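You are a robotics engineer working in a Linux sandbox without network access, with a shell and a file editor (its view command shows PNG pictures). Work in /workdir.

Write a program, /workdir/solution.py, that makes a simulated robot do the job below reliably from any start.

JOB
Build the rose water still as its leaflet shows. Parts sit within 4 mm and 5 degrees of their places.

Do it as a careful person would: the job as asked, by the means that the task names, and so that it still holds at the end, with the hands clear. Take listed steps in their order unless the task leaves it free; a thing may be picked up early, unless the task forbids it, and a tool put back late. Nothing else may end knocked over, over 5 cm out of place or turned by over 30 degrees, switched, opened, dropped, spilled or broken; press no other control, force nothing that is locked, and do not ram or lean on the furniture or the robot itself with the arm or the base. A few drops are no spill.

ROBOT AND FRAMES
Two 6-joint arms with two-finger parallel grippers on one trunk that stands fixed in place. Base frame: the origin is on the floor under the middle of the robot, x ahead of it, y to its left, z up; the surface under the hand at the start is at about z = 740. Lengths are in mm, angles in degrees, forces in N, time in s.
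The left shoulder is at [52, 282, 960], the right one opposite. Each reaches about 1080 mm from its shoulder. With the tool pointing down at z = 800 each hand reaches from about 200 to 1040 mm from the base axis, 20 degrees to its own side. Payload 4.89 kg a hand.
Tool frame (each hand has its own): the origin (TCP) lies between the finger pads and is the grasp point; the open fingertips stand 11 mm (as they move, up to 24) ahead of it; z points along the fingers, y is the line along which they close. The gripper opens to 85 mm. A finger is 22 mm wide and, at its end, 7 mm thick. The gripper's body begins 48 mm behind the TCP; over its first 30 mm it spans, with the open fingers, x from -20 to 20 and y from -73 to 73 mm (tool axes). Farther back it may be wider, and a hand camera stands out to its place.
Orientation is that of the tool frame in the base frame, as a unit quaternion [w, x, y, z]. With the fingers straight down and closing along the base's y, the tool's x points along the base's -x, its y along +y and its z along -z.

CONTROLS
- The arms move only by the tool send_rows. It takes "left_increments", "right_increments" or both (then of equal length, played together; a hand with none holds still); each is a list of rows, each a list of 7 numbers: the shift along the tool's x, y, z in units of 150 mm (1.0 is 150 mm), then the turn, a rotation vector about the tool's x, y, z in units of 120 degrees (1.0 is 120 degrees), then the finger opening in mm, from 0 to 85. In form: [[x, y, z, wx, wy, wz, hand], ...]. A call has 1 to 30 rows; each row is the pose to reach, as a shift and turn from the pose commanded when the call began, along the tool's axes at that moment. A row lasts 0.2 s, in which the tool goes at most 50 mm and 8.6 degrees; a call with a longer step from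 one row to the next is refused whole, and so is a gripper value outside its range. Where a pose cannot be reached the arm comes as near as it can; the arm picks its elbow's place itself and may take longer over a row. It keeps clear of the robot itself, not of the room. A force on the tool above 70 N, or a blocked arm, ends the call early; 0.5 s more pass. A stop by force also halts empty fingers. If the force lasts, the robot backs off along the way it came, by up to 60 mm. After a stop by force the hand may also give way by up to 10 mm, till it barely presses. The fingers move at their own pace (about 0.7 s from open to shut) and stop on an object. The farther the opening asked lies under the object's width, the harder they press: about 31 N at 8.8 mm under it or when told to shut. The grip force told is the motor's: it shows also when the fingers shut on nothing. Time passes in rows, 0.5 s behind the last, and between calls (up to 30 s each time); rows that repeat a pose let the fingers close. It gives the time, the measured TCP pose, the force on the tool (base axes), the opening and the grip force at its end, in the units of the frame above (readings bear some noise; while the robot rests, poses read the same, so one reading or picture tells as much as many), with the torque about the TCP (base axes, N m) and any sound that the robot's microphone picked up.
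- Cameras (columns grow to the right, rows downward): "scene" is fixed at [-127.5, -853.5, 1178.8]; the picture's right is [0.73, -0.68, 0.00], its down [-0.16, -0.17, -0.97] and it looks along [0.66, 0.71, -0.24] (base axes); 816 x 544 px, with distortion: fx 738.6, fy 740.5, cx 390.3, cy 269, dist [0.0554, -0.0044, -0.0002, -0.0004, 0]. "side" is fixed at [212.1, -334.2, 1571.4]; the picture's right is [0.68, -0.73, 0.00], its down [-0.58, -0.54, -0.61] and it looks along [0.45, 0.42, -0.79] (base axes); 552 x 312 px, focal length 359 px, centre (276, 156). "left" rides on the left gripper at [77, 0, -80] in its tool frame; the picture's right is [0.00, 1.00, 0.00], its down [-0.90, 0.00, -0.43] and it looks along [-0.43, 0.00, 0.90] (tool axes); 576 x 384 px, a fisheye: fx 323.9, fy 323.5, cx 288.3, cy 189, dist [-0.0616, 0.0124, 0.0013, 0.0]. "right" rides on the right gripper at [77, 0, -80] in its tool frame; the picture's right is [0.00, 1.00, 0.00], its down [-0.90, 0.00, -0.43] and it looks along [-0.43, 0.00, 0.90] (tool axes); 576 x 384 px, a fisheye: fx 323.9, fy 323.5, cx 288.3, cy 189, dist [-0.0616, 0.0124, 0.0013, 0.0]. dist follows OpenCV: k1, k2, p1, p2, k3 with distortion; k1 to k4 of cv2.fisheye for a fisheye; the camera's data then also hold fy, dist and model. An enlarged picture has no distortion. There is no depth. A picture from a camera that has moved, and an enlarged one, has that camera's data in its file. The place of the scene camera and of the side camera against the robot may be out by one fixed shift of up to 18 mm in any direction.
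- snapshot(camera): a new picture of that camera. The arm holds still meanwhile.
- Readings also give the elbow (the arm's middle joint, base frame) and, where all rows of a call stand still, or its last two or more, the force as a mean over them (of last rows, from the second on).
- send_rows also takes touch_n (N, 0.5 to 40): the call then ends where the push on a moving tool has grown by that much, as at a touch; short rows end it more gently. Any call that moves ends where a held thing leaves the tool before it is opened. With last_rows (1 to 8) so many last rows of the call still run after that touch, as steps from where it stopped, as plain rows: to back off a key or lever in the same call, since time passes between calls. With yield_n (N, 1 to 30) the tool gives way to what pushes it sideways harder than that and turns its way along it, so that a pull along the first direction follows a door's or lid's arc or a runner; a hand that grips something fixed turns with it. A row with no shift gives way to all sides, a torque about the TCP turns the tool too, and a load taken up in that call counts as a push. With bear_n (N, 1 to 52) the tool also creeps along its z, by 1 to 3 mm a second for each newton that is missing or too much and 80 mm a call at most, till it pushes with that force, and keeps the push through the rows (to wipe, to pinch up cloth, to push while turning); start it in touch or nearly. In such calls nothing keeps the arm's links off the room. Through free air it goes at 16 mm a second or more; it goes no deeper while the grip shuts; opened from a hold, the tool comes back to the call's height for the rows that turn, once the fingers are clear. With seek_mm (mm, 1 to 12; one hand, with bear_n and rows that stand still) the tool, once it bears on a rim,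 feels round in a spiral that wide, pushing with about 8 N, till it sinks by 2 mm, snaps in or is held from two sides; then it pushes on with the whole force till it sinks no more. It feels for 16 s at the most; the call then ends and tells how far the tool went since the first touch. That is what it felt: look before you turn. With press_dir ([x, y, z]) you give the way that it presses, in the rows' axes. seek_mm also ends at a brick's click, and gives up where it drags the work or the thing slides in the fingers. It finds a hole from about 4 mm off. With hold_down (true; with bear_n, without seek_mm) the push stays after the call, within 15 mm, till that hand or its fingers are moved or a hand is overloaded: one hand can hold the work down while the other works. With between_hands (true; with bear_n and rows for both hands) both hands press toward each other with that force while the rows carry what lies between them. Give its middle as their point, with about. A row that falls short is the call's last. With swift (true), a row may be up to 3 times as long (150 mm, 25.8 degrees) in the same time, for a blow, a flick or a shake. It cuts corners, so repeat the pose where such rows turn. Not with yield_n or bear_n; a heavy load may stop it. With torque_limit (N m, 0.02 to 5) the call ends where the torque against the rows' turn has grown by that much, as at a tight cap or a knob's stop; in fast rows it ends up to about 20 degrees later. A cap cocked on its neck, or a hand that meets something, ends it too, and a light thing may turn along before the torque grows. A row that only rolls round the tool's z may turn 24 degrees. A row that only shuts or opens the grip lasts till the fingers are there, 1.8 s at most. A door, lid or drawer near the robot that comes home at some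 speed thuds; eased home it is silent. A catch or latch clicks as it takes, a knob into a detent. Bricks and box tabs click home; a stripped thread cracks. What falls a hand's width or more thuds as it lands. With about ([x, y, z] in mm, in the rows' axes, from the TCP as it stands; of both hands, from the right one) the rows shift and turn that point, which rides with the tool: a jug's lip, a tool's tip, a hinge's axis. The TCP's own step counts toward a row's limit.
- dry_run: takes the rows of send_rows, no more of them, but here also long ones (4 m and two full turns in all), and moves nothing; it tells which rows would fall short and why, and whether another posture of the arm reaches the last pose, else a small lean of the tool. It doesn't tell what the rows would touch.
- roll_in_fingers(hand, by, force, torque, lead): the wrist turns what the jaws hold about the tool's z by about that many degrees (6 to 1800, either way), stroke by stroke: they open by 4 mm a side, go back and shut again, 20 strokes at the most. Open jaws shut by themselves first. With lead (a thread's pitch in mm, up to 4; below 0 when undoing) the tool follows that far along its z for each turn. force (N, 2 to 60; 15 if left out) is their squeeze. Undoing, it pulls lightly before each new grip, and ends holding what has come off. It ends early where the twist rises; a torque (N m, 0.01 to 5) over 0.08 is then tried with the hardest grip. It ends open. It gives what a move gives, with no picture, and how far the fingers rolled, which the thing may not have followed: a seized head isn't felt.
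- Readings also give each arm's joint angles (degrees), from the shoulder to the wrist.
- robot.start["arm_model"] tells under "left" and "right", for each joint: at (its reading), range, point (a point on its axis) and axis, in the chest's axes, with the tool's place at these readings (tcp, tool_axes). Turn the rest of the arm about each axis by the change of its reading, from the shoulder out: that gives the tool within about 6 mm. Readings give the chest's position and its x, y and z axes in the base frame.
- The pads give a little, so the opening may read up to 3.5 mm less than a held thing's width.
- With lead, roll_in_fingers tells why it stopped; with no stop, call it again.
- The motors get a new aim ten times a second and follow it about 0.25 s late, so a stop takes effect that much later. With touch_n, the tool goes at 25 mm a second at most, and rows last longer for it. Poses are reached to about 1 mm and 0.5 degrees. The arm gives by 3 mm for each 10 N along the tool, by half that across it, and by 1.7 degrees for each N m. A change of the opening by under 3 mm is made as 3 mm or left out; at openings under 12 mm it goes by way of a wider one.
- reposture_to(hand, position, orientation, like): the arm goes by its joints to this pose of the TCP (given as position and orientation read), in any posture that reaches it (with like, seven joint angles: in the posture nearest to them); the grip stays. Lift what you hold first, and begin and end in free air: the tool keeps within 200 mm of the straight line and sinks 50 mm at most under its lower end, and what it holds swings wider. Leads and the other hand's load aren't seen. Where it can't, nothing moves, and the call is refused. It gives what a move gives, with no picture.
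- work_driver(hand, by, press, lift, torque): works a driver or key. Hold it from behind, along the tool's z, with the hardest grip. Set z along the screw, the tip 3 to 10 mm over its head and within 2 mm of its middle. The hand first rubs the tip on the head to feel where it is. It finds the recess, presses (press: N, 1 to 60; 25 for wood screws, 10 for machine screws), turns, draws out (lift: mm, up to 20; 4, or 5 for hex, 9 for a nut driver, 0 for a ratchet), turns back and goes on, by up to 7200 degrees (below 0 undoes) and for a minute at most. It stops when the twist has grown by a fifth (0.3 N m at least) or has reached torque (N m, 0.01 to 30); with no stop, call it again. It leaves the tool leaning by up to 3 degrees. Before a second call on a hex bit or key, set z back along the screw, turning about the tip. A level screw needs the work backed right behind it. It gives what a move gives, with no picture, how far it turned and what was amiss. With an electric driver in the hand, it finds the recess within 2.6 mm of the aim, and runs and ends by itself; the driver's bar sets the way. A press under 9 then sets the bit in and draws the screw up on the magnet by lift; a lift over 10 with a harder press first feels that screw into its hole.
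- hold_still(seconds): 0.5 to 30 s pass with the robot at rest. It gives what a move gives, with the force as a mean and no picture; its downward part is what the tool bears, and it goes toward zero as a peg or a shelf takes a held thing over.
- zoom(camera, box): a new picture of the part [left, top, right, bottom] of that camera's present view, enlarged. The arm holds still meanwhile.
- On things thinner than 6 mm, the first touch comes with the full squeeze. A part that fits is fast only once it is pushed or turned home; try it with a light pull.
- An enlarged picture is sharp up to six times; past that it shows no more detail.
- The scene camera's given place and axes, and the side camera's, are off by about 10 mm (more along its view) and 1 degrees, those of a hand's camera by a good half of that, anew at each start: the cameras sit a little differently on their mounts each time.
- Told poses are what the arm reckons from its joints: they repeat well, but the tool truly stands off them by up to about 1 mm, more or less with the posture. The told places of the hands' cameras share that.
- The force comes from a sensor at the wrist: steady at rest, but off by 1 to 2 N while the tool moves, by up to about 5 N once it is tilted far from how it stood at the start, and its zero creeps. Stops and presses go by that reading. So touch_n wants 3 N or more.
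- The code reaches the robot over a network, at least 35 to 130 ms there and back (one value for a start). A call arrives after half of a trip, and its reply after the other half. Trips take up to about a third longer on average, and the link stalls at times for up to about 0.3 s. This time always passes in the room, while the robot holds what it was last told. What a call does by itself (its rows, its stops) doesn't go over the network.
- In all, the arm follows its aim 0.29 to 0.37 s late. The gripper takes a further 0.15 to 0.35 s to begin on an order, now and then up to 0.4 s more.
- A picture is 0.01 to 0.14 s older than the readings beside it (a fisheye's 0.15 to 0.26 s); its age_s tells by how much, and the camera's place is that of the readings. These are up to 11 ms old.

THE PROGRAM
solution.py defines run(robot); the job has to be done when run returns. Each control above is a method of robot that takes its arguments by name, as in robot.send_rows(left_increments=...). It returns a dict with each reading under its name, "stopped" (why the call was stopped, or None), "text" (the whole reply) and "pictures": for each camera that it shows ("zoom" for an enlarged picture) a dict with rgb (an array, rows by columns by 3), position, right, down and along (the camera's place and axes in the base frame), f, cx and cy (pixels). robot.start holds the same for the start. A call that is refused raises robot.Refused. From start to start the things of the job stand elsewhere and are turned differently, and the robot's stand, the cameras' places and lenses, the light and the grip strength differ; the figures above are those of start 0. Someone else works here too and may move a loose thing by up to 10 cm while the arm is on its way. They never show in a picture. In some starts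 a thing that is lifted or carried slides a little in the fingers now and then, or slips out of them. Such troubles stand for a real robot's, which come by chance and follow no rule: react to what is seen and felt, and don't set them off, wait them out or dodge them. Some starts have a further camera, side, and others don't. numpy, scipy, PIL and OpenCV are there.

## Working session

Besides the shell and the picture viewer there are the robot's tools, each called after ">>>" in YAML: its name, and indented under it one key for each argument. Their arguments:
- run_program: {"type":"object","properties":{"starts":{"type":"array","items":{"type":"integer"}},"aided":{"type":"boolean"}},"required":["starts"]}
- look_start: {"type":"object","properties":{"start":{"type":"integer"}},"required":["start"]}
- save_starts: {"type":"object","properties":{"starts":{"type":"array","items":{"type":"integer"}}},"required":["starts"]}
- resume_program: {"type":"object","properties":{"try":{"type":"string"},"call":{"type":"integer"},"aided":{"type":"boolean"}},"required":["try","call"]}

Start 0 reads:
time: 0.0
left_position: [678.4, 250.5, 1057.2]
left_orientation: [0.0, 0.0, 1.0, -0.001]
left_contact_force: [0.0, 0.0, 0.0]
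left_moment: [0.0, 0.0, 0.0]
left_width: 85.2
left_grasp_force: 0.0
left_joint angles: [3.2, 19.2, 0.0, 79.9, 99.2, 89.9, 3.3]
left_elbow: [198.9, 405.1, 1361.0]
right_position: [623.2, -327.2, 999.4]
right_orientation: [0.0, 0.0, 1.0, 0.0]
right_contact_force: [0.0, 0.0, 0.0]
right_moment: [0.0, 0.0, 0.0]
right_width: 85.2
right_grasp_force: 0.1
right_joint angles: [-4.2, 11.8, 0.0, 98.3, 110.1, 90.0, -4.2]
right_elbow: [146.8, -419.3, 1376.0]
chest position: [0.1, -0.0, 960.0]
chest axes: [[1.0, -0.0002, 0.0], [0.0002, 1.0, 0.0], [0.0, 0.0, 1.0]]
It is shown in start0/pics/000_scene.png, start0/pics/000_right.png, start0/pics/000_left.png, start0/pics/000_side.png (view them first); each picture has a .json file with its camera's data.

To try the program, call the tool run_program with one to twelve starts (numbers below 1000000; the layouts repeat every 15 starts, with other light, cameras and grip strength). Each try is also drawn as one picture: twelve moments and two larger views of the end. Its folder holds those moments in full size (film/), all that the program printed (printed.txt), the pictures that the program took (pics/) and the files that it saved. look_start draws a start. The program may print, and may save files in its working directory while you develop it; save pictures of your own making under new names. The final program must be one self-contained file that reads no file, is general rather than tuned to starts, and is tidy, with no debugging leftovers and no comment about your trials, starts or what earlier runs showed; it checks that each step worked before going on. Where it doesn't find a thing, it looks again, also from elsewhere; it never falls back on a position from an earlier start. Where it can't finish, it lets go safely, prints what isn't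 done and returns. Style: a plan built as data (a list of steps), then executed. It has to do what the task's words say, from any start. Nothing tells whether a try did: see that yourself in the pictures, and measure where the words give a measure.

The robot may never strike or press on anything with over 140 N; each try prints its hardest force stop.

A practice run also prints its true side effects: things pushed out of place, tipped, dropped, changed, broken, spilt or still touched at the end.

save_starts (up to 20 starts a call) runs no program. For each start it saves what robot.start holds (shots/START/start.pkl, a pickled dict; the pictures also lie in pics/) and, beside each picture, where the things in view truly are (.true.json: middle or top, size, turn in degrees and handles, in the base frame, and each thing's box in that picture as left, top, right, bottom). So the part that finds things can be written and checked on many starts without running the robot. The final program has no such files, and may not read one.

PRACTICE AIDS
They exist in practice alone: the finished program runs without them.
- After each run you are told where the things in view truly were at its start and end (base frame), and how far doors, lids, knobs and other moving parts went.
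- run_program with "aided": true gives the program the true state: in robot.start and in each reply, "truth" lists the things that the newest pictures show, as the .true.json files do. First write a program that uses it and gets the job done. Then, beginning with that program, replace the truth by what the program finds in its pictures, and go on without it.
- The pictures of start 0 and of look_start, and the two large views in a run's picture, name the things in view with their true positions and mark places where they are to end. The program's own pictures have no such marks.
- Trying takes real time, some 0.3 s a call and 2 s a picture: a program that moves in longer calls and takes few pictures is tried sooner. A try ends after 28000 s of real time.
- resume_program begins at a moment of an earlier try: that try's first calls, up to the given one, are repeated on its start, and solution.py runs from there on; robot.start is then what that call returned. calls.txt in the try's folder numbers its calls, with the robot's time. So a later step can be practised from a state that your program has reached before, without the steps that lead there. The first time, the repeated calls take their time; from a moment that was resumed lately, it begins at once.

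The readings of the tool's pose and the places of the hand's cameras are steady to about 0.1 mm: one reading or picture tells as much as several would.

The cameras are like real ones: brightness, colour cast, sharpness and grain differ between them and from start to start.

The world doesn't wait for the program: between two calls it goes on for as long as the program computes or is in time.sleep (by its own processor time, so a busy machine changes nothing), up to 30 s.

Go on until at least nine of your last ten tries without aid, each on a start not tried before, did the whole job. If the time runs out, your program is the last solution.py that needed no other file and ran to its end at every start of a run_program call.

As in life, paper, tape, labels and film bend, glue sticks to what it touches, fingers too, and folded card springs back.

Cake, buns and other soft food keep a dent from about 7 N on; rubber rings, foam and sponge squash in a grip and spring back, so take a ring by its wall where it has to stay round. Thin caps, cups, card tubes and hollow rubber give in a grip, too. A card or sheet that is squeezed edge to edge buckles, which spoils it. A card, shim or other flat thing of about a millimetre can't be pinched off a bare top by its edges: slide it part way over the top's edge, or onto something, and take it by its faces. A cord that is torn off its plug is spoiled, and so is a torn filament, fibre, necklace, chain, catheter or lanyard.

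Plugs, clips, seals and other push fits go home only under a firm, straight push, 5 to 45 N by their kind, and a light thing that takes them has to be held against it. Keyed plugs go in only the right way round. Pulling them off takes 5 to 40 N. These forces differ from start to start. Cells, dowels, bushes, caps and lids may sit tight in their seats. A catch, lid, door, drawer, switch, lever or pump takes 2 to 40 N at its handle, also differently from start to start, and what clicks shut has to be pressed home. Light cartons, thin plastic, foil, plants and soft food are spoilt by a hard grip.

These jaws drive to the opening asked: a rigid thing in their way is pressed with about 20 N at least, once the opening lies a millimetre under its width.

```bash
cd /workdir && ls -laR . | head -50 && cat start0/pics/*.json && nproc && free -g && python3 -c "import cv2, scipy, numpy; print(cv2.__version__, scipy.__version__, numpy.__version__)"
```

```text
.:
total 16
drwxr-xr-x  4 agent agent 4096 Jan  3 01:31 .
drwxr-xr-x 22 root  root  4096 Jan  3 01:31 ..
drwxr-xr-x  2 agent agent 4096 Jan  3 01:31 pics
drwxr-xr-x  3 agent agent 4096 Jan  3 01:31 start0

./pics:
total 8
drwxr-xr-x 2 agent agent 4096 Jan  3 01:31 .
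drwxr-xr-x 4 agent agent 4096 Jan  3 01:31 ..

./start0:
total 12
drwxr-xr-x 3 agent agent 4096 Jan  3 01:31 .
drwxr-xr-x 4 agent agent 4096 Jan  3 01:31 ..
drwxr-xr-x 2 agent agent 4096 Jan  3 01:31 pics

./start0/pics:
total 1428
drwxr-xr-x 2 agent agent   4096 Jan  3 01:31 .
drwxr-xr-x 3 agent agent   4096 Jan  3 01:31 ..
-rw-r--r-- 1 agent agent    268 Jan  1  1970 000_left.json
-rw-r--r-- 1 agent agent 288177 Jan  1  1970 000_left.png
-rw-r--r-- 1 agent agent    261 Jan  1  1970 000_right.json
-rw-r--r-- 1 agent agent 259824 Jan  1  1970 000_right.png
-rw-r--r-- 1 agent agent    278 Jan  1  1970 000_scene.json
-rw-r--r-- 1 agent agent 592403 Jan  1  1970 000_scene.png
-rw-r--r-- 1 agent agent    197 Jan  1  1970 000_side.json
-rw-r--r-- 1 agent agent 289402 Jan  1  1970 000_side.png
{"position": [602.0, 251.8, 1137.2], "right": [0.0003, 1.0, -0.0005], "down": [0.9021, -0.0001, 0.4315], "along": [0.4315, -0.0006, -0.9021], "f": 323.9, "cx": 288.3, "cy": 189.0, "fy": 323.5, "dist": [-0.0616, 0.0124, 0.0013, 0.0], "model": "fisheye", "age_s": 0.221}{"position": [547.3, -327.0, 1079.7], "right": [0.001, 1.0, 0.0005], "down": [0.9026, -0.0012, 0.4305], "along": [0.4305, 0.0, -0.9026], "f": 323.9, "cx": 288.3, "cy": 189.0, "fy": 323.5, "dist": [-0.0616, 0.0124, 0.0013, 0.0], "model": "fisheye", "age_s": 0.2}{"position": [-127.5, -853.5, 1178.8], "right": [0.7312, -0.6822, 0.0], "down": [-0.1623, -0.1739, -0.9713], "along": [0.6626, 0.7102, -0.2379], "f": 738.6, "cx": 390.3, "cy": 269.0, "fy": 740.5, "dist": [0.0554, -0.0044, -0.0002, -0.0004, 0], "model": "radial", "age_s": 0.082}{"position": [212.1, -334.2, 1571.4], "right": [0.6808, -0.7325, 0.0], "down": [-0.5786, -0.5377, -0.6132], "along": [0.4492, 0.4175, -0.7899], "f": 358.6, "cx": 276.0, "cy": 156.0, "age_s": 0.075}2
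               total        used        free      shared  buff/cache   available
Mem:               3           0           3           0           0           3
Swap:              0           0           0
4.12.0 1.16.1 2.3.5
```

View /workdir/start0/pics/000_scene.png

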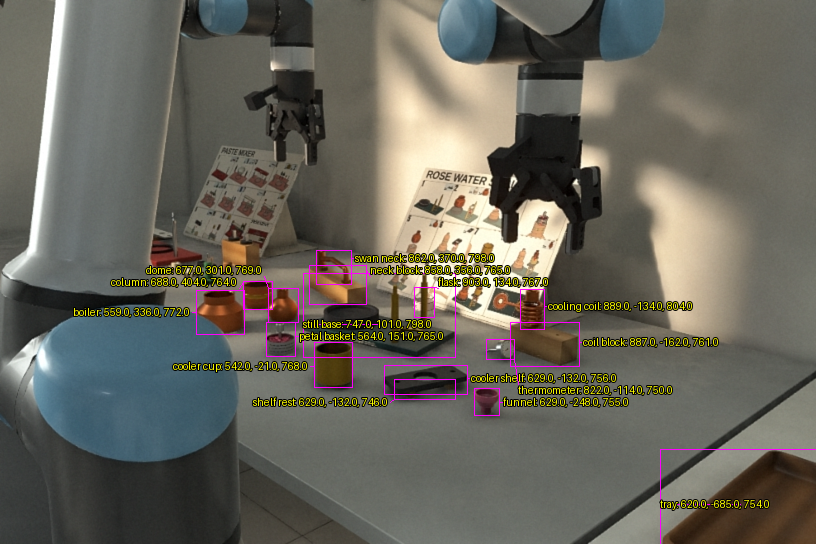

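View /workdir/start0/pics/000_right.png

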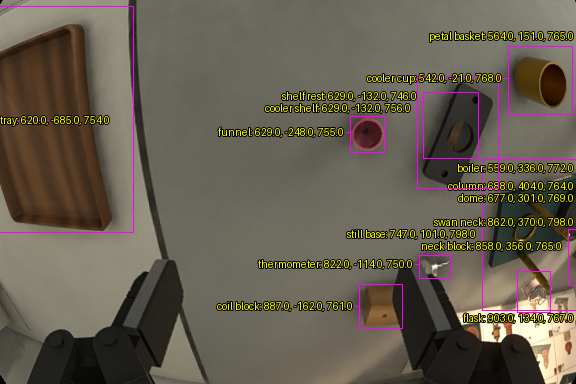

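View /workdir/start0/pics/000_left.png

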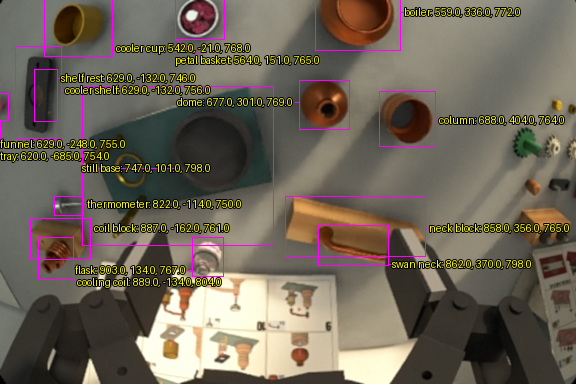

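View /workdir/start0/pics/000_side.png

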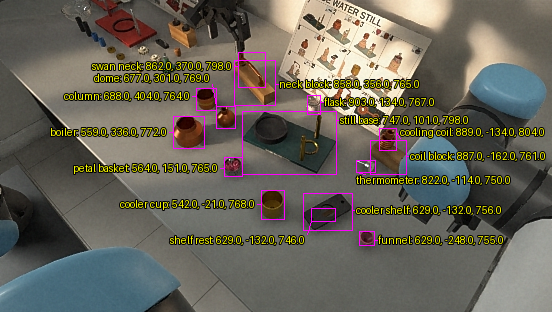

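>>> save_starts:
  starts: [0,1,2,3,4,5,6,7,8,9,10,11,12,13,14]

```text
shots/0: start.pkl, pics/000_scene.true.json, pics/000_right.true.json, pics/000_left.true.json, pics/000_side.true.json
shots/1: start.pkl, pics/000_scene.true.json, pics/000_right.true.json, pics/000_left.true.json, pics/000_side.true.json
shots/2: start.pkl, pics/000_scene.true.json, pics/000_right.true.json, pics/000_left.true.json, pics/000_side.true.json
shots/3: start.pkl, pics/000_scene.true.json, pics/000_right.true.json, pics/000_left.true.json, pics/000_side.true.json
shots/4: start.pkl, pics/000_scene.true.json, pics/000_right.true.json, pics/000_left.true.json, pics/000_side.true.json
shots/5: start.pkl, pics/000_scene.true.json, pics/000_right.true.json, pics/000_left.true.json, pics/000_side.true.json
shots/6: start.pkl, pics/000_scene.true.json, pics/000_right.true.json, pics/000_left.true.json, pics/000_side.true.json
shots/7: start.pkl, pics/000_scene.true.json, pics/000_right.true.json, pics/000_left.true.json, pics/000_side.true.json
shots/8: start.pkl, pics/000_scene.true.json, pics/000_right.true.json, pics/000_left.true.json, pics/000_side.true.json
shots/9: start.pkl, pics/000_scene.true.json, pics/000_right.true.json, pics/000_left.true.json, pics/000_side.true.json
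shots/10: start.pkl, pics/000_scene.true.json, pics/000_right.true.json, pics/000_left.true.json, pics/000_side.true.json
shots/11: start.pkl, pics/000_scene.true.json, pics/000_right.true.json, pics/000_left.true.json, pics/000_side.true.json
shots/12: start.pkl, pics/000_scene.true.json, pics/000_right.true.json, pics/000_left.true.json, pics/000_side.true.json
shots/13: start.pkl, pics/000_scene.true.json, pics/000_right.true.json, pics/000_left.true.json, pics/000_side.true.json
shots/14: start.pkl, pics/000_scene.true.json, pics/000_right.true.json, pics/000_left.true.json, pics/000_side.true.json
```

```bash
cd /workdir && ls -R shots | head -40; cat shots/0/pics/*scene.true.json; pip list 2>/dev/null
```

```text
shots:
0
1
10
11
12
13
14
2
3
4
5
6
7
8
9

shots/0:
pics
start.pkl

shots/0/pics:
000_left.json
000_left.png
000_left.true.json
000_right.json
000_right.png
000_right.true.json
000_scene.json
000_scene.png
000_scene.true.json
000_side.json
000_side.png
000_side.true.json

shots/1:
pics
start.pkl

shots/1/pics:
{"time_s": 0.0, "things": [{"name": "still base", "centre": [747.0, 101.0, 798.0], "size": [250.0, 130.0, 116.0], "yaw": -78.0, "tilt": 0, "foot_top_z": [740.0, 856.0], "box": [303, 273, 455, 357]}, {"name": "boiler", "centre": [559.0, 336.0, 772.0], "size": [86.0, 86.0, 65.0], "yaw": -79.0, "tilt": 0, "foot_top_z": [740.0, 805.0], "box": [196, 290, 244, 334]}, {"name": "column", "centre": [688.0, 404.0, 764.0], "size": [57.0, 57.0, 48.0], "yaw": -94.0, "tilt": 0, "foot_top_z": [740.0, 788.0], "box": [243, 281, 272, 309]}, {"name": "petal basket", "centre": [564.0, 151.0, 765.0], "size": [49.0, 49.0, 50.0], "yaw": 56.0, "tilt": 0, "foot_top_z": [740.0, 790.0], "box": [266, 322, 295, 356]}, {"name": "dome", "centre": [677.0, 301.0, 769.0], "size": [59.0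, 59.0, 58.0], "yaw": -76.0, "tilt": 0, "foot_top_z": [740.0, 798.0], "box": [268, 288, 298, 322]}, {"name": "flask", "centre": [903.0, 134.0, 767.0], "size": [40.0, 40.0, 55.0], "yaw": -128.0, "tilt": 0, "foot_top_z": [740.0, 795.0], "box": [414, 287, 434, 317]}, {"name": "funnel", "centre": [629.0, -248.0, 755.0], "size": [34.0, 34.0, 30.0], "yaw": 135.0, "tilt": 0, "foot_top_z": [740.0, 770.0], "box": [474, 388, 499, 415]}, {"name": "cooler shelf", "centre": [629.0, -132.0, 756.0], "size": [54.0, 120.0, 8.0], "yaw": -107.0, "tilt": 0, "foot_top_z": [752.0, 760.0], "box": [384, 365, 467, 394]}, {"name": "cooler cup", "centre": [542.0, -21.0, 768.0], "size": [57.0, 57.0, 56.0], "yaw": -58.0, "tilt": 0, "foot_top_z": [740.0, 796.0], "box": [314, 342, 352, 387]}, {"name": "cooling coil", "centre": [889.0, -134.0, 804.0], "size": [40.0, 40.0, 84.0], "yaw": -94.0, "tilt": 0, "foot_top_z": [762.0, 846.0], "box": [520, 289, 544, 329]}, {"name": "thermometer", "centre": [822.0, -114.0, 750.0], "size": [32.0, 32.0, 52.0], "yaw": -5.0, "tilt": 71, "foot_top_z": [727.0, 774.0], "box": [486, 339, 514, 359]}, {"name": "swan neck", "centre": [862.0, 370.0, 798.0], "size": [151.0, 21.0, 54.0], "yaw": -105.0, "tilt": 0, "foot_top_z": [771.0, 825.0], "box": [316, 250, 351, 284]}, {"name": "shelf rest", "centre": [629.0, -132.0, 746.0], "size": [44.0, 100.0, 12.0], "yaw": -107.0, "tilt": 0, "foot_top_z": [740.0, 752.0], "box": [394, 379, 455, 399]}, {"name": "neck block", "centre": [858.0, 356.0, 765.0], "size": [200.0, 44.0, 50.0], "yaw": -105.0, "tilt": 0, "foot_top_z": [740.0, 790.0], "box": [309, 265, 366, 304]}, {"name": "coil block", "centre": [887.0, -162.0, 761.0], "size": [110.0, 44.0, 42.0], "yaw": -94.0, "tilt": 0, "foot_top_z": [740.0, 782.0], "box": [510, 322, 579, 366]}, {"name":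 "tray", "centre": [620.0, -685.0, 754.0], "size": [225.0, 275.0, 28.0], "yaw": -90.0, "tilt": 0, "foot_top_z": [740.0, 768.0], "box": [660, 449, 821, 556]}]}
```

```bash
cd /workdir && cat > tools_truth.py <<'E'
import json,glob,pickle
for s in range(15):
    T={}
    for f in glob.glob(f'shots/{s}/pics/*.true.json'):
        for t in json.load(open(f))['things']: T[t['name']]=t
    d=pickle.load(open(f'shots/{s}/start.pkl','rb'))
    print('---',s,d['left_position'],d['right_position'],d['chest position'])
    for n in sorted(T):
        t=T[n]; print('  %-14s'%n,t['centre'],t['size'],t['yaw'],t['tilt'],t['foot_top_z'], {k:v for k,v in t.items() if k not in('name','centre','size','yaw','tilt','foot_top_z','box')} or '')
E
python3 tools_truth.py | head -90; python3 -c "
import pickle
d=pickle.load(open('shots/0/start.pkl','rb'))
for k,v in d.items():
    if k!='pictures': print(k,v)
print({k:list(v.keys()) for k,v in d['pictures'].items()})
"
```

```text
--- 0 [678.4, 250.5, 1057.2] [623.2, -327.2, 999.4] [0.1, -0.0, 960.0]
  boiler         [559.0, 336.0, 772.0] [86.0, 86.0, 65.0] -79.0 0 [740.0, 805.0] 
  coil block     [887.0, -162.0, 761.0] [110.0, 44.0, 42.0] -94.0 0 [740.0, 782.0] 
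  column         [688.0, 404.0, 764.0] [57.0, 57.0, 48.0] -94.0 0 [740.0, 788.0] 
  cooler cup     [542.0, -21.0, 768.0] [57.0, 57.0, 56.0] -58.0 0 [740.0, 796.0] 
  cooler shelf   [629.0, -132.0, 756.0] [54.0, 120.0, 8.0] -107.0 0 [752.0, 760.0] 
  cooling coil   [889.0, -134.0, 804.0] [40.0, 40.0, 84.0] -94.0 0 [762.0, 846.0] 
  dome           [677.0, 301.0, 769.0] [59.0, 59.0, 58.0] -76.0 0 [740.0, 798.0] 
  flask          [903.0, 134.0, 767.0] [40.0, 40.0, 55.0] -128.0 0 [740.0, 795.0] 
  funnel         [629.0, -248.0, 755.0] [34.0, 34.0, 30.0] 135.0 0 [740.0, 770.0] 
  neck block     [858.0, 356.0, 765.0] [200.0, 44.0, 50.0] -105.0 0 [740.0, 790.0] 
  petal basket   [564.0, 151.0, 765.0] [49.0, 49.0, 50.0] 56.0 0 [740.0, 790.0] 
  shelf rest     [629.0, -132.0, 746.0] [44.0, 100.0, 12.0] -107.0 0 [740.0, 752.0] 
  still base     [747.0, 101.0, 798.0] [250.0, 130.0, 116.0] -78.0 0 [740.0, 856.0] 
  swan neck      [862.0, 370.0, 798.0] [151.0, 21.0, 54.0] -105.0 0 [771.0, 825.0] 
  thermometer    [822.0, -114.0, 750.0] [32.0, 32.0, 52.0] -5.0 71 [727.0, 774.0] 
  tray           [620.0, -685.0, 754.0] [225.0, 275.0, 28.0] -90.0 0 [740.0, 768.0] 
--- 1 [531.4, 178.1, 1055.8] [597.5, -289.3, 1041.7] [-0.0, 0.0, 960.0]
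  boiler         [524.0, 226.0, 772.0] [86.0, 86.0, 65.0] 16.0 0 [740.0, 805.0] 
  coil block     [723.0, -251.0, 761.0] [110.0, 44.0, 42.0] -57.0 0 [740.0, 782.0] 
  column         [388.0, 299.0, 764.0] [57.0, 57.0, 48.0] -59.0 0 [740.0, 788.0] 
  cooler cup     [415.0, -151.0, 768.0] [57.0, 57.0, 56.0] -44.0 0 [740.0, 796.0] 
  cooler shelf   [679.0, -386.0, 756.0] [54.0, 120.0, 8.0] -121.0 0 [752.0, 760.0] 
  cooling coil   [708.0, -227.0, 804.0] [40.0, 40.0, 84.0] -57.0 0 [762.0, 846.0] 
  dome           [691.0, 401.0, 769.0] [59.0, 59.0, 58.0] 66.0 0 [740.0, 798.0] 
  flask          [418.0, 29.0, 767.0] [40.0, 40.0, 55.0] -21.0 0 [740.0, 795.0] 
  funnel         [493.0, -87.0, 755.0] [34.0, 34.0, 30.0] -71.0 0 [740.0, 770.0] 
  neck block     [687.0, 244.0, 765.0] [200.0, 44.0, 50.0] -87.0 0 [740.0, 790.0] 
  petal basket   [909.0, 219.0, 765.0] [49.0, 49.0, 50.0] 144.0 0 [740.0, 790.0] 
  shelf rest     [679.0, -386.0, 746.0] [44.0, 100.0, 12.0] -121.0 0 [740.0, 752.0] 
  still base     [619.0, -12.0, 798.0] [250.0, 130.0, 116.0] -88.0 0 [740.0, 856.0] 
  still leaflet  [903.0, -111.0, 873.0] [420.0, 193.0, 265.0] -94.0 0 [740.0, 1005.0] 
  swan neck      [687.0, 259.0, 798.0] [151.0, 21.0, 54.0] -87.0 0 [771.0, 825.0] 
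  thermometer    [549.0, -377.0, 750.0] [32.0, 32.0, 52.0] -167.0 71 [727.0, 774.0] 
--- 2 [527.2, 190.1, 1045.3] [659.6, -390.3, 984.4] [-0.1, -0.1, 960.0]
  boiler         [693.0, 176.0, 772.0] [86.0, 86.0, 65.0] 42.0 0 [740.0, 805.0] 
  coil block     [811.0, -145.0, 761.0] [110.0, 44.0, 42.0] -65.0 0 [740.0, 782.0] 
  column         [736.0, 407.0, 764.0] [57.0, 57.0, 48.0] -85.0 0 [740.0, 788.0] 
  cooler cup     [908.0, -260.0, 768.0] [57.0, 57.0, 56.0] 10.0 0 [740.0, 796.0] 
  cooler shelf   [662.0, -319.0, 756.0] [54.0, 120.0, 8.0] -64.0 0 [752.0, 760.0] 
  cooling coil   [799.0, -120.0, 804.0] [40.0, 40.0, 84.0] -65.0 0 [762.0, 846.0] 
  dome           [732.0, 311.0, 769.0] [59.0, 59.0, 58.0] -177.0 0 [740.0, 798.0] 
  flask          [525.0, 94.0, 767.0] [40.0, 40.0, 55.0] 46.0 0 [740.0, 795.0] 
  funnel         [779.0, -308.0, 755.0] [34.0, 34.0, 30.0] 13.0 0 [740.0, 770.0] 
  petal basket   [635.0, 304.0, 765.0] [49.0, 49.0, 50.0] 63.0 0 [740.0, 790.0] 
  shelf rest     [662.0, -319.0, 746.0] [44.0, 100.0, 12.0] -64.0 0 [740.0, 752.0] 
  still base     [616.0, -99.0, 798.0] [250.0, 130.0, 116.0] 138.0 0 [740.0, 856.0] 
  swan neck      [883.0, 285.0, 798.0] [151.0, 21.0, 54.0] -100.0 0 [771.0, 825.0] 
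  thermometer    [791.0, -369.0, 750.0] [32.0, 32.0, 52.0] -5.0 71 [727.0, 774.0] 
  tray           [620.0, -735.0, 754.0] [225.0, 275.0, 28.0] -90.0 0 [740.0, 768.0] 
--- 3 [649.3, 474.3, 1077.3] [606.5, -142.6, 1078.5] [0.1, -0.1, 960.1]
  boiler         [725.0, 301.0, 772.0] [86.0, 86.0, 65.0] -96.0 0 [740.0, 805.0] 
  coil block     [917.0, -106.0, 761.0] [110.0, 44.0, 42.0] -88.0 0 [740.0, 782.0] 
  column         [842.0, 363.0, 764.0] [57.0, 57.0, 48.0] 9.0 0 [740.0, 788.0] 
  cooler cup     [613.0, 58.0, 768.0] [57.0, 57.0, 56.0] -84.0 0 [740.0, 796.0] 
  cooler shelf   [805.0, -199.0, 756.0] [54.0, 120.0, 8.0] -101.0 0 [752.0, 760.0] 
  cooling coil   [916.0, -78.0, 804.0] [40.0, 40.0, 84.0] -88.0 0 [762.0, 846.0] 
  dome           [793.0, 466.0, 769.0] [59.0, 59.0, 58.0] -101.0 0 [740.0, 798.0] 
  drive gear     [815.0, 695.0, 774.0] [53.0, 53.0, 69.0] -90.0 0 [740.0, 809.0] 
  end cap        [740.0, 765.0, 747.0] [18.0, 18.0, 14.0] -90.0 0 [740.0, 754.0] 
  flask          [657.0, -30.0, 767.0] [40.0, 40.0, 55.0] -126.0 0 [740.0, 795.0] 
  funnel         [706.0, 78.0, 755.0] [34.0, 34.0, 30.0] 7.0 0 [740.0, 770.0] 
  petal basket   [883.0, 537.0, 765.0] [49.0, 49.0, 50.0] -63.0 0 [740.0, 790.0] 
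  shelf rest     [805.0, -199.0, 746.0] [44.0, 100.0, 12.0] -101.0 0 [740.0, 752.0] 
  still base     [875.0, 139.0, 798.0] [250.0, 130.0, 116.0] -88.0 0 [740.0, 856.0] 
  swan neck      [991.0, 449.0, 798.0] [151.0, 21.0, 54.0] -90.0 0 [771.0, 825.0] 
  thermometer    [711.0, 161.0, 750.0] [32.0, 32.0, 52.0] -130.0 71 [727.0, 774.0] 
--- 4 [692.0, 328.9, 993.9] [526.1, -192.7, 1091.7] [0.2, -0.1, 960.0]
  boiler         [694.0, 271.0, 772.0] [86.0, 86.0, 65.0] 69.0 0 [740.0, 805.0] 
  column         [635.0, 402.0, 764.0] [57.0, 57.0, 48.0] -84.0 0 [740.0, 788.0] 
  cooler cup     [776.0, -102.0, 768.0] [57.0, 57.0, 56.0] -142.0 0 [740.0, 796.0] 
  cooler shelf   [772.0, -301.0, 756.0] [54.0, 120.0, 8.0] -57.0 0 [752.0, 760.0] 
  cooling coil   [869.0, -115.0, 804.0] [40.0, 40.0, 84.0] -83.0 0 [762.0, 846.0] 
  crank handle   [840.0, 635.0, 755.0] [22.0, 22.0, 30.0] -90.0 0 [740.0, 770.0] 
  dome           [816.0, 429.0, 769.0] [59.0, 59.0, 58.0] -15.0 0 [740.0, 798.0] 
  drive gear     [765.0, 595.0, 774.0] [53.0, 53.0, 69.0] -90.0 0 [740.0, 809.0] 
  end cap        [690.0, 665.0, 747.0] [18.0, 18.0, 14.0] -90.0 0 [740.0, 754.0] 
  flask          [544.0, -181.0, 767.0] [40.0, 40.0, 55.0] 153.0 0 [740.0, 795.0] 
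  funnel         [770.0, -198.0, 755.0] [34.0, 34.0, 30.0] 157.0 0 [740.0, 770.0] 
  neck block     [933.0, 340.0, 765.0] [200.0, 44.0, 50.0] -85.0 0 [740.0, 790.0] 
  petal basket   [915.0, 191.0, 765.0] [49.0, 49.0, 50.0] -92.0 0 [740.0, 790.0] 
  still base     [763.0, 44.0, 798.0] [250.0, 130.0, 116.0] 175.0 0 [740.0, 856.0] 
  swan neck      [931.0, 355.0, 798.0] [151.0, 21.0, 54.0] -85.0 0 [771.0, 825.0] 
  thermometer    [917.0, -240.0, 750.0] [32.0, 32.0, 52.0] -15.0 71 [727.0, 774.0] 
--- 5 [623.6, 269.4, 984.2] [611.0, -263.4, 1060.2] [0.1, 0.0, 959.9]
  boiler         [655.0, 176.0, 772.0] [86.0, 86.0, 65.0] -138.0 0 [740.0, 805.0] 
  coil block     [892.0, -206.0, 761.0] [110.0, 44.0, 42.0] -97.0 0 [740.0, 782.0] 
  column         [566.0, 375.0, 764.0] [57.0, 57.0, 48.0] 104.0 0 [740.0, 788.0] 
  cooler cup     [645.0, -437.0, 768.0] [57.0, 57.0, 56.0] 101.0 0 [740.0, 796.0] 
  cooler shelf   [853.0, -373.0, 756.0] [54.0, 120.0, 8.0] -117.0 0 [752.0, 760.0] 
stopped None
text time: 0.0
left_position: [678.4, 250.5, 1057.2]
left_orientation: [0.0, 0.0, 1.0, -0.001]
left_contact_force: [0.0, 0.0, 0.0]
left_moment: [0.0, 0.0, 0.0]
left_width: 85.2
left_grasp_force: 0.0
left_joint angles: [3.2, 19.2, 0.0, 79.9, 99.2, 89.9, 3.3]
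left_elbow: [198.9, 405.1, 1361.0]
right_position: [623.2, -327.2, 999.4]
right_orientation: [0.0, 0.0, 1.0, 0.0]
right_contact_force: [0.0, 0.0, 0.0]
right_moment: [0.0, 0.0, 0.0]
right_width: 85.2
right_grasp_force: 0.1
right_joint angles: [-4.2, 11.8, 0.0, 98.3, 110.1, 90.0, -4.2]
right_elbow: [146.8, -419.3, 1376.0]
chest position: [0.1, -0.0, 960.0]
chest axes: [[1.0, -0.0002, 0.0], [0.0002, 1.0, 0.0], [0.0, 0.0, 1.0]]
time 0.0
left_position [678.4, 250.5, 1057.2]
left_orientation [0.0, 0.0, 1.0, -0.001]
left_contact_force [0.0, 0.0, 0.0]
left_moment [0.0, 0.0, 0.0]
left_width 85.2
left_grasp_force 0.0
left_joint angles [3.2, 19.2, 0.0, 79.9, 99.2, 89.9, 3.3]
left_elbow [198.9, 405.1, 1361.0]
right_position [623.2, -327.2, 999.4]
right_orientation [0.0, 0.0, 1.0, 0.0]
right_contact_force [0.0, 0.0, 0.0]
right_moment [0.0, 0.0, 0.0]
right_width 85.2
right_grasp_force 0.1
right_joint angles [-4.2, 11.8, 0.0, 98.3, 110.1, 90.0, -4.2]
right_elbow [146.8, -419.3, 1376.0]
chest position [0.1, -0.0, 960.0]
chest axes [[1.0, -0.0002, 0.0], [0.0002, 1.0, 0.0], [0.0, 0.0, 1.0]]
arm_model {'left': {'at': [3.23, 19.21, 0.0, 79.9, 99.15, 89.95, 3.27], 'range': [[-170.0, 170.0], [-95.0, 112.0], [0.0, 0.0], [2.0, 164.0], [-66.0, 273.0], [-170.0, 170.0], [-175.0, 175.0]], 'point': [[60.0, 420.0, 0.0], [52.2, 282.2, 0.0], [52.2, 282.2, 0.0], [199.2, 405.1, 401.3], [585.6, 383.3, 339.3], [578.5, 256.5, 339.3], [678.4, 250.8, 239.4]], 'axis': [[0.0, 0.0, -1.0], [0.0564, 0.9984, 0.0], [0.0, 0.0, 0.0], [0.0564, 0.9984, 0.0], [-0.0564, -0.9984, 0.0], [0.9984, -0.0564, 0.0007], [-0.0007, 0.0009, 1.0]], 'slides': [False, False, False, False, False, False, False], 'tcp': [678.5, 250.6, 97.3], 'tool_axes': [[-1.0, -0.0007, -0.0007], [-0.0007, 1.0, -0.0009], [0.0007, -0.0009, -1.0]]}, 'right':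 {'at': [-4.21, 11.79, 0.0, 98.3, 110.07, 89.99, -4.21], 'range': [[-170.0, 170.0], [-95.0, 112.0], [0.0, 0.0], [2.0, 164.0], [-66.0, 273.0], [-170.0, 170.0], [-175.0, 175.0]], 'point': [[60.0, -420.0, 0.0], [70.1, -282.4, 0.0], [70.1, -282.4, 0.0], [147.1, -419.4, 416.0], [514.3, -446.4, 281.4], [523.6, -319.8, 281.4], [623.3, -327.1, 181.3]], 'axis': [[0.0, 0.0, 1.0], [0.0735, 0.9973, 0.0], [0.0, 0.0, 0.0], [0.0735, 0.9973, 0.0], [-0.0735, -0.9973, 0.0], [-0.9973, 0.0735, 0.0003], [-0.0003, 0.0001, -1.0]], 'slides': [False, False, False, False, False, False, False], 'tcp': [623.3, -327.1, 39.3], 'tool_axes': [[-1.0, 0.0, 0.0003], [0.0, 1.0, 0.0001], [-0.0003, 0.0001, -1.0]]}}
{'scene': ['position', 'right', 'down', 'along', 'f', 'cx', 'cy', 'fy', 'dist', 'model', 'age_s', 'rgb'], 'right': ['position', 'right', 'down', 'along', 'f', 'cx', 'cy', 'fy', 'dist', 'model', 'age_s', 'rgb'], 'left': ['position', 'right', 'down', 'along', 'f', 'cx', 'cy', 'fy', 'dist', 'model', 'age_s', 'rgb'], 'side': ['position', 'right', 'down', 'along', 'f', 'cx', 'cy', 'age_s', 'rgb']}Traceback (most recent call last):
  File "/workdir/tools_truth.py", line 9, in <module>
    t=T[n]; print('  %-14s'%n,t['centre'],t['size'],t['yaw'],t['tilt'],t['foot_top_z'], {k:v for k,v in t.items() if k not in('name','centre','size','yaw','tilt','foot_top_z','box')} or '')
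            ~~~~~^^^^^^^^^^^^^^^^^^^^^^^^^^^^^^^^^^^^^^^^^^^^^^^^^^^^^^^^^^^^^^^^^^^^^^^^^^^^^^^^^^^^^^^^^^^^^^^^^^^^^^^^^^^^^^^^^^^^^^^^^^^^^^^^^^^^^^^^^^^^^^^^^^^^^^^^^^^^^^^^^^^^^^^^^^^^
BrokenPipeError: [Errno 32] Broken pipe
```

```bash
cd /workdir && python3 -c "
from PIL import Image
W=Image.new('RGB',(816*2,544*3))
for i,s in enumerate([1,2,3,4,5,6]):
    W.paste(Image.open(f'shots/{s}/pics/000_scene.png'),((i%2)*816,(i//2)*544))
W.save('pics/m1.png')
"
```

```text
(no output)
```

View /workdir/pics/m1.png

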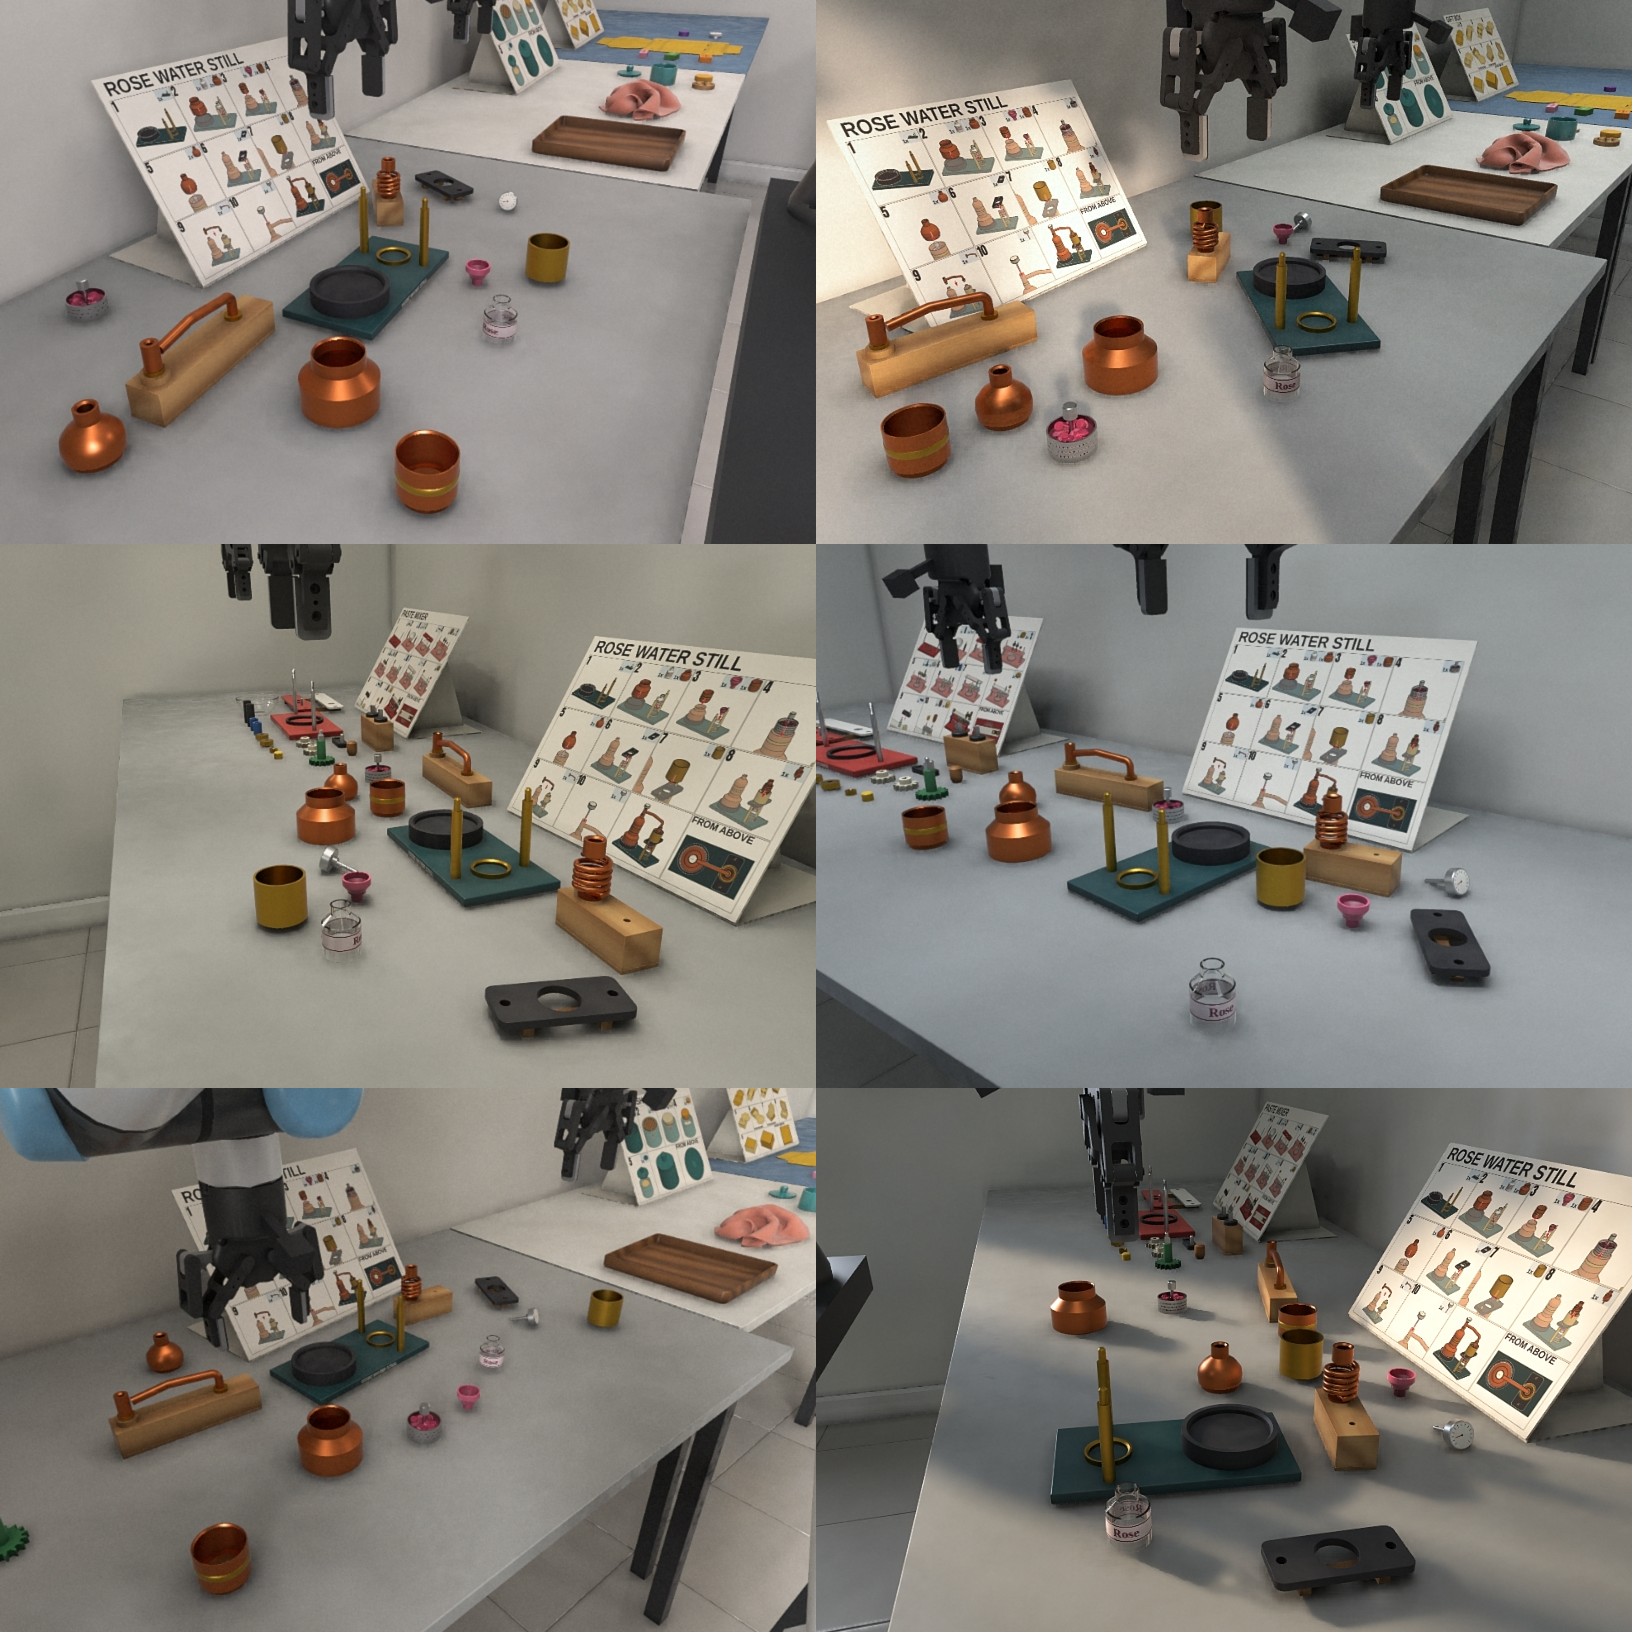

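```bash
cd /workdir && cat > solution.py <<'E'
def run(robot):
    for box in ([360,75,660,310],[385,100,520,190],[505,105,650,200],[375,155,510,250],[495,165,640,265],[365,205,500,295],[480,215,620,310],
                [240,235,480,385],[430,240,680,450],[70,185,380,325],[350,400,440,490]):
        r=robot.zoom(camera='scene',box=box)
        print(r['pictures']['zoom']['rgb'].shape, {k:v for k,v in r['pictures']['zoom'].items() if k!='rgb'})
    print(r['text'])
E
```

```text
(no output)
```

>>> run_program:
  starts: [4]
  aided: true

```text
start 4: the program ran to its end; ended at 2 s after 11 calls; force stops 0; side effects: none; picture: runs/002_start4/film.png
truly, at the start (base frame, mm): still base middle [763.0, 44.0, 798.0], turned 175.0 degrees; boiler middle [694.0, 271.0, 772.0], turned 69.0 degrees; column middle [635.0, 402.0, 764.0], turned -84.0 degrees; petal basket middle [915.0, 191.0, 765.0], turned -92.0 degrees; dome middle [816.0, 429.0, 769.0], turned -15.0 degrees; flask middle [544.0, -181.0, 767.0], turned 153.0 degrees; funnel middle [770.0, -198.0, 755.0], turned 157.0 degrees; cooler shelf middle [772.0, -301.0, 756.0], turned -57.0 degrees; cooler cup middle [776.0, -102.0, 768.0], turned -142.0 degrees; cooling coil middle [869.0, -115.0, 804.0], turned -83.0 degrees; thermometer middle [917.0, -240.0, 750.0], turned -15.0 degrees; swan neck middle [931.0, 355.0, 798.0], turned -85.0 degrees; neck block middle [933.0, 340.0, 765.0], turned -85.0 degrees; drive gear middle [765.0, 595.0, 774.0], turned -90.0 degrees; crank handle middle [840.0, 635.0, 755.0], turned -90.0 degrees; end cap middle [690.0, 665.0, 747.0], turned -90.0 degrees
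truly, at the end (base frame, mm): still base middle [763.0, 44.0, 798.0], turned 175.0 degrees; boiler middle [694.0, 271.0, 772.0], turned 69.0 degrees; column middle [635.0, 402.0, 764.0], turned -84.0 degrees; petal basket middle [915.0, 191.0, 765.0], turned -92.0 degrees; dome middle [816.0, 429.0, 769.0], turned -15.0 degrees; flask middle [544.0, -181.0, 767.0], turned 153.0 degrees; funnel middle [770.0, -198.0, 755.0], turned 157.0 degrees; cooler shelf middle [772.0, -301.0, 756.0], turned -57.0 degrees; cooler cup middle [776.0, -102.0, 768.0], turned -142.0 degrees; cooling coil middle [869.0, -115.0, 804.0], turned -83.0 degrees; thermometer middle [917.0, -240.0, 750.0], turned -15.0 degrees; swan neck middle [931.0, 355.0, 798.0], turned -85.0 degrees; neck block middle [933.0, 340.0, 765.0], turned -85.0 degrees; drive gear middle [765.0, 595.0, 774.0], turned -90.0 degrees; crank handle middle [840.0, 635.0, 755.0], turned -90.0 degrees; end cap middle [690.0, 665.0, 747.0], turned -90.0 degrees
.8, -498.5, 1139.8]), 'right': array([ 0.6162, -0.7876,  0.    ]), 'down': array([-0.2628, -0.2056, -0.9427]), 'along': array([ 0.7424,  0.5809, -0.3337]), 'f': 4405.2, 'cx': 31.8, 'cy': 1017.8, 'age_s': 0.061}
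(542, 816, 3) {'position': array([ 128.8, -498.5, 1139.8]), 'right': array([ 0.6162, -0.7876,  0.    ]), 'down': array([-0.2628, -0.2056, -0.9427]), 'along': array([ 0.7424,  0.5809, -0.3337]), 'f': 4130.4, 'cx': -649.3, 'cy': 927.5, 'age_s': 0.077}
(542, 816, 3) {'position': array([ 128.8, -498.5, 1139.8]), 'right': array([ 0.6162, -0.7876,  0.    ]), 'down': array([-0.2628, -0.2056, -0.9427]), 'along': array([ 0.7424,  0.5809, -0.3337]), 'f': 4163.1, 'cx': 109.4, 'cy': 650.1, 'age_s': 0.113}
(542, 816, 3) {'position': array([ 128.8, -498.5, 1139.8]), 'right': array([ 0.6162, -0.7876,  0.    ]), 'down': array([-0.2628, -0.2056, -0.9427]), 'along': array([ 0.7424,  0.5809, -0.3337]), 'f': 3956.8, 'cx': -551.9, 'cy': 563.3, 'age_s': 0.073}
(542, 816, 3) {'position': array([ 128.8, -498.5, 1139.8]), 'right': array([ 0.6162, -0.7876,  0.    ]), 'down': array([-0.2628, -0.2056, -0.9427]), 'along': array([ 0.7424,  0.5809, -0.3337]), 'f': 4392.1, 'cx': 153.4, 'cy': 385.3, 'age_s': 0.099}
(542, 816, 3) {'position': array([ 128.8, -498.5, 1139.8]), 'right': array([ 0.6162, -0.7876,  0.    ]), 'down': array([-0.2628, -0.2056, -0.9427]), 'along': array([ 0.7424,  0.5809, -0.3337]), 'f': 4163.1, 'cx': -503.1, 'cy': 307.8, 'age_s': 0.088}
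(542, 816, 3) {'position': array([ 128.8, -498.5, 1139.8]), 'right': array([ 0.6162, -0.7876,  0.    ]), 'down': array([-0.2628, -0.2056, -0.9427]), 'along': array([ 0.7424,  0.5809, -0.3337]), 'f': 2477.1, 'cx': 510.5, 'cy': 131.8, 'age_s': 0.115}
(542, 816, 3) {'position': array([ 128.8, -498.5, 1139.8]), 'right': array([ 0.6162, -0.7876,  0.    ]), 'down': array([-0.2628, -0.2056, -0.9427]), 'along': array([ 0.7424,  0.5809, -0.3337]), 'f': 1886.5, 'cx': -16.2, 'cy': 75.0, 'age_s': 0.104}
(542, 816, 3) {'position': array([ 128.8, -498.5, 1139.8]), 'right': array([ 0.6162, -0.7876,  0.    ]), 'down': array([-0.2628, -0.2056, -0.9427]), 'along': array([ 0.7424,  0.5809, -0.3337]), 'f': 1935.5, 'cx': 843.2, 'cy': 308.0, 'age_s': 0.074}
(542, 816, 3) {'position': array([ 128.8, -498.5, 1139.8]), 'right': array([ 0.6162, -0.7876,  0.    ]), 'down': array([-0.2628, -0.2056, -0.9427]), 'along': array([ 0.7424,  0.5809, -0.3337]), 'f': 4428.6, 'cx': 379.4, 'cy': -794.3, 'age_s': 0.12}
6.09 times; it has an f, cx and cy of its own
```

```bash
cd /workdir && ls runs/002_start4 runs/002_start4/pics; cat runs/002_start4/calls.txt; python3 -c "
from PIL import Image
import glob
fs=sorted(glob.glob('runs/002_start4/pics/*zoom*.png'))
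print(fs)
W=Image.new('RGB',(816*2,544*3))
for i,f in enumerate(fs[1:7]):
    W.paste(Image.open(f),((i%2)*816,(i//2)*544))
W.save('pics/m1.png')
W=Image.new('RGB',(816*2,544*2))
for i,f in enumerate(fs[7:11]):
    W.paste(Image.open(f),((i%2)*816,(i//2)*544))
W.save('pics/m2.png')
"
```

```text
runs/002_start4:
calls.txt
film
film.png
pics
printed.txt
solution.py

runs/002_start4/pics:
000_left.json
000_left.png
000_right.json
000_right.png
000_scene.json
000_scene.png
000_side.json
000_side.png
001_zoom.json
001_zoom.png
002_zoom.json
002_zoom.png
003_zoom.json
003_zoom.png
004_zoom.json
004_zoom.png
005_zoom.json
005_zoom.png
006_zoom.json
006_zoom.png
007_zoom.json
007_zoom.png
008_zoom.json
008_zoom.png
009_zoom.json
009_zoom.png
010_zoom.json
010_zoom.png
011_zoom.json
011_zoom.png
1 0.1 s zoom
2 0.3 s zoom
3 0.5 s zoom
4 0.6 s zoom
5 0.8 s zoom
6 0.9 s zoom
7 1.1 s zoom
8 1.3 s zoom
9 1.5 s zoom
10 1.7 s zoom
11 1.8 s zoom
['runs/002_start4/pics/001_zoom.png', 'runs/002_start4/pics/002_zoom.png', 'runs/002_start4/pics/003_zoom.png', 'runs/002_start4/pics/004_zoom.png', 'runs/002_start4/pics/005_zoom.png', 'runs/002_start4/pics/006_zoom.png', 'runs/002_start4/pics/007_zoom.png', 'runs/002_start4/pics/008_zoom.png', 'runs/002_start4/pics/009_zoom.png', 'runs/002_start4/pics/010_zoom.png', 'runs/002_start4/pics/011_zoom.png']
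```

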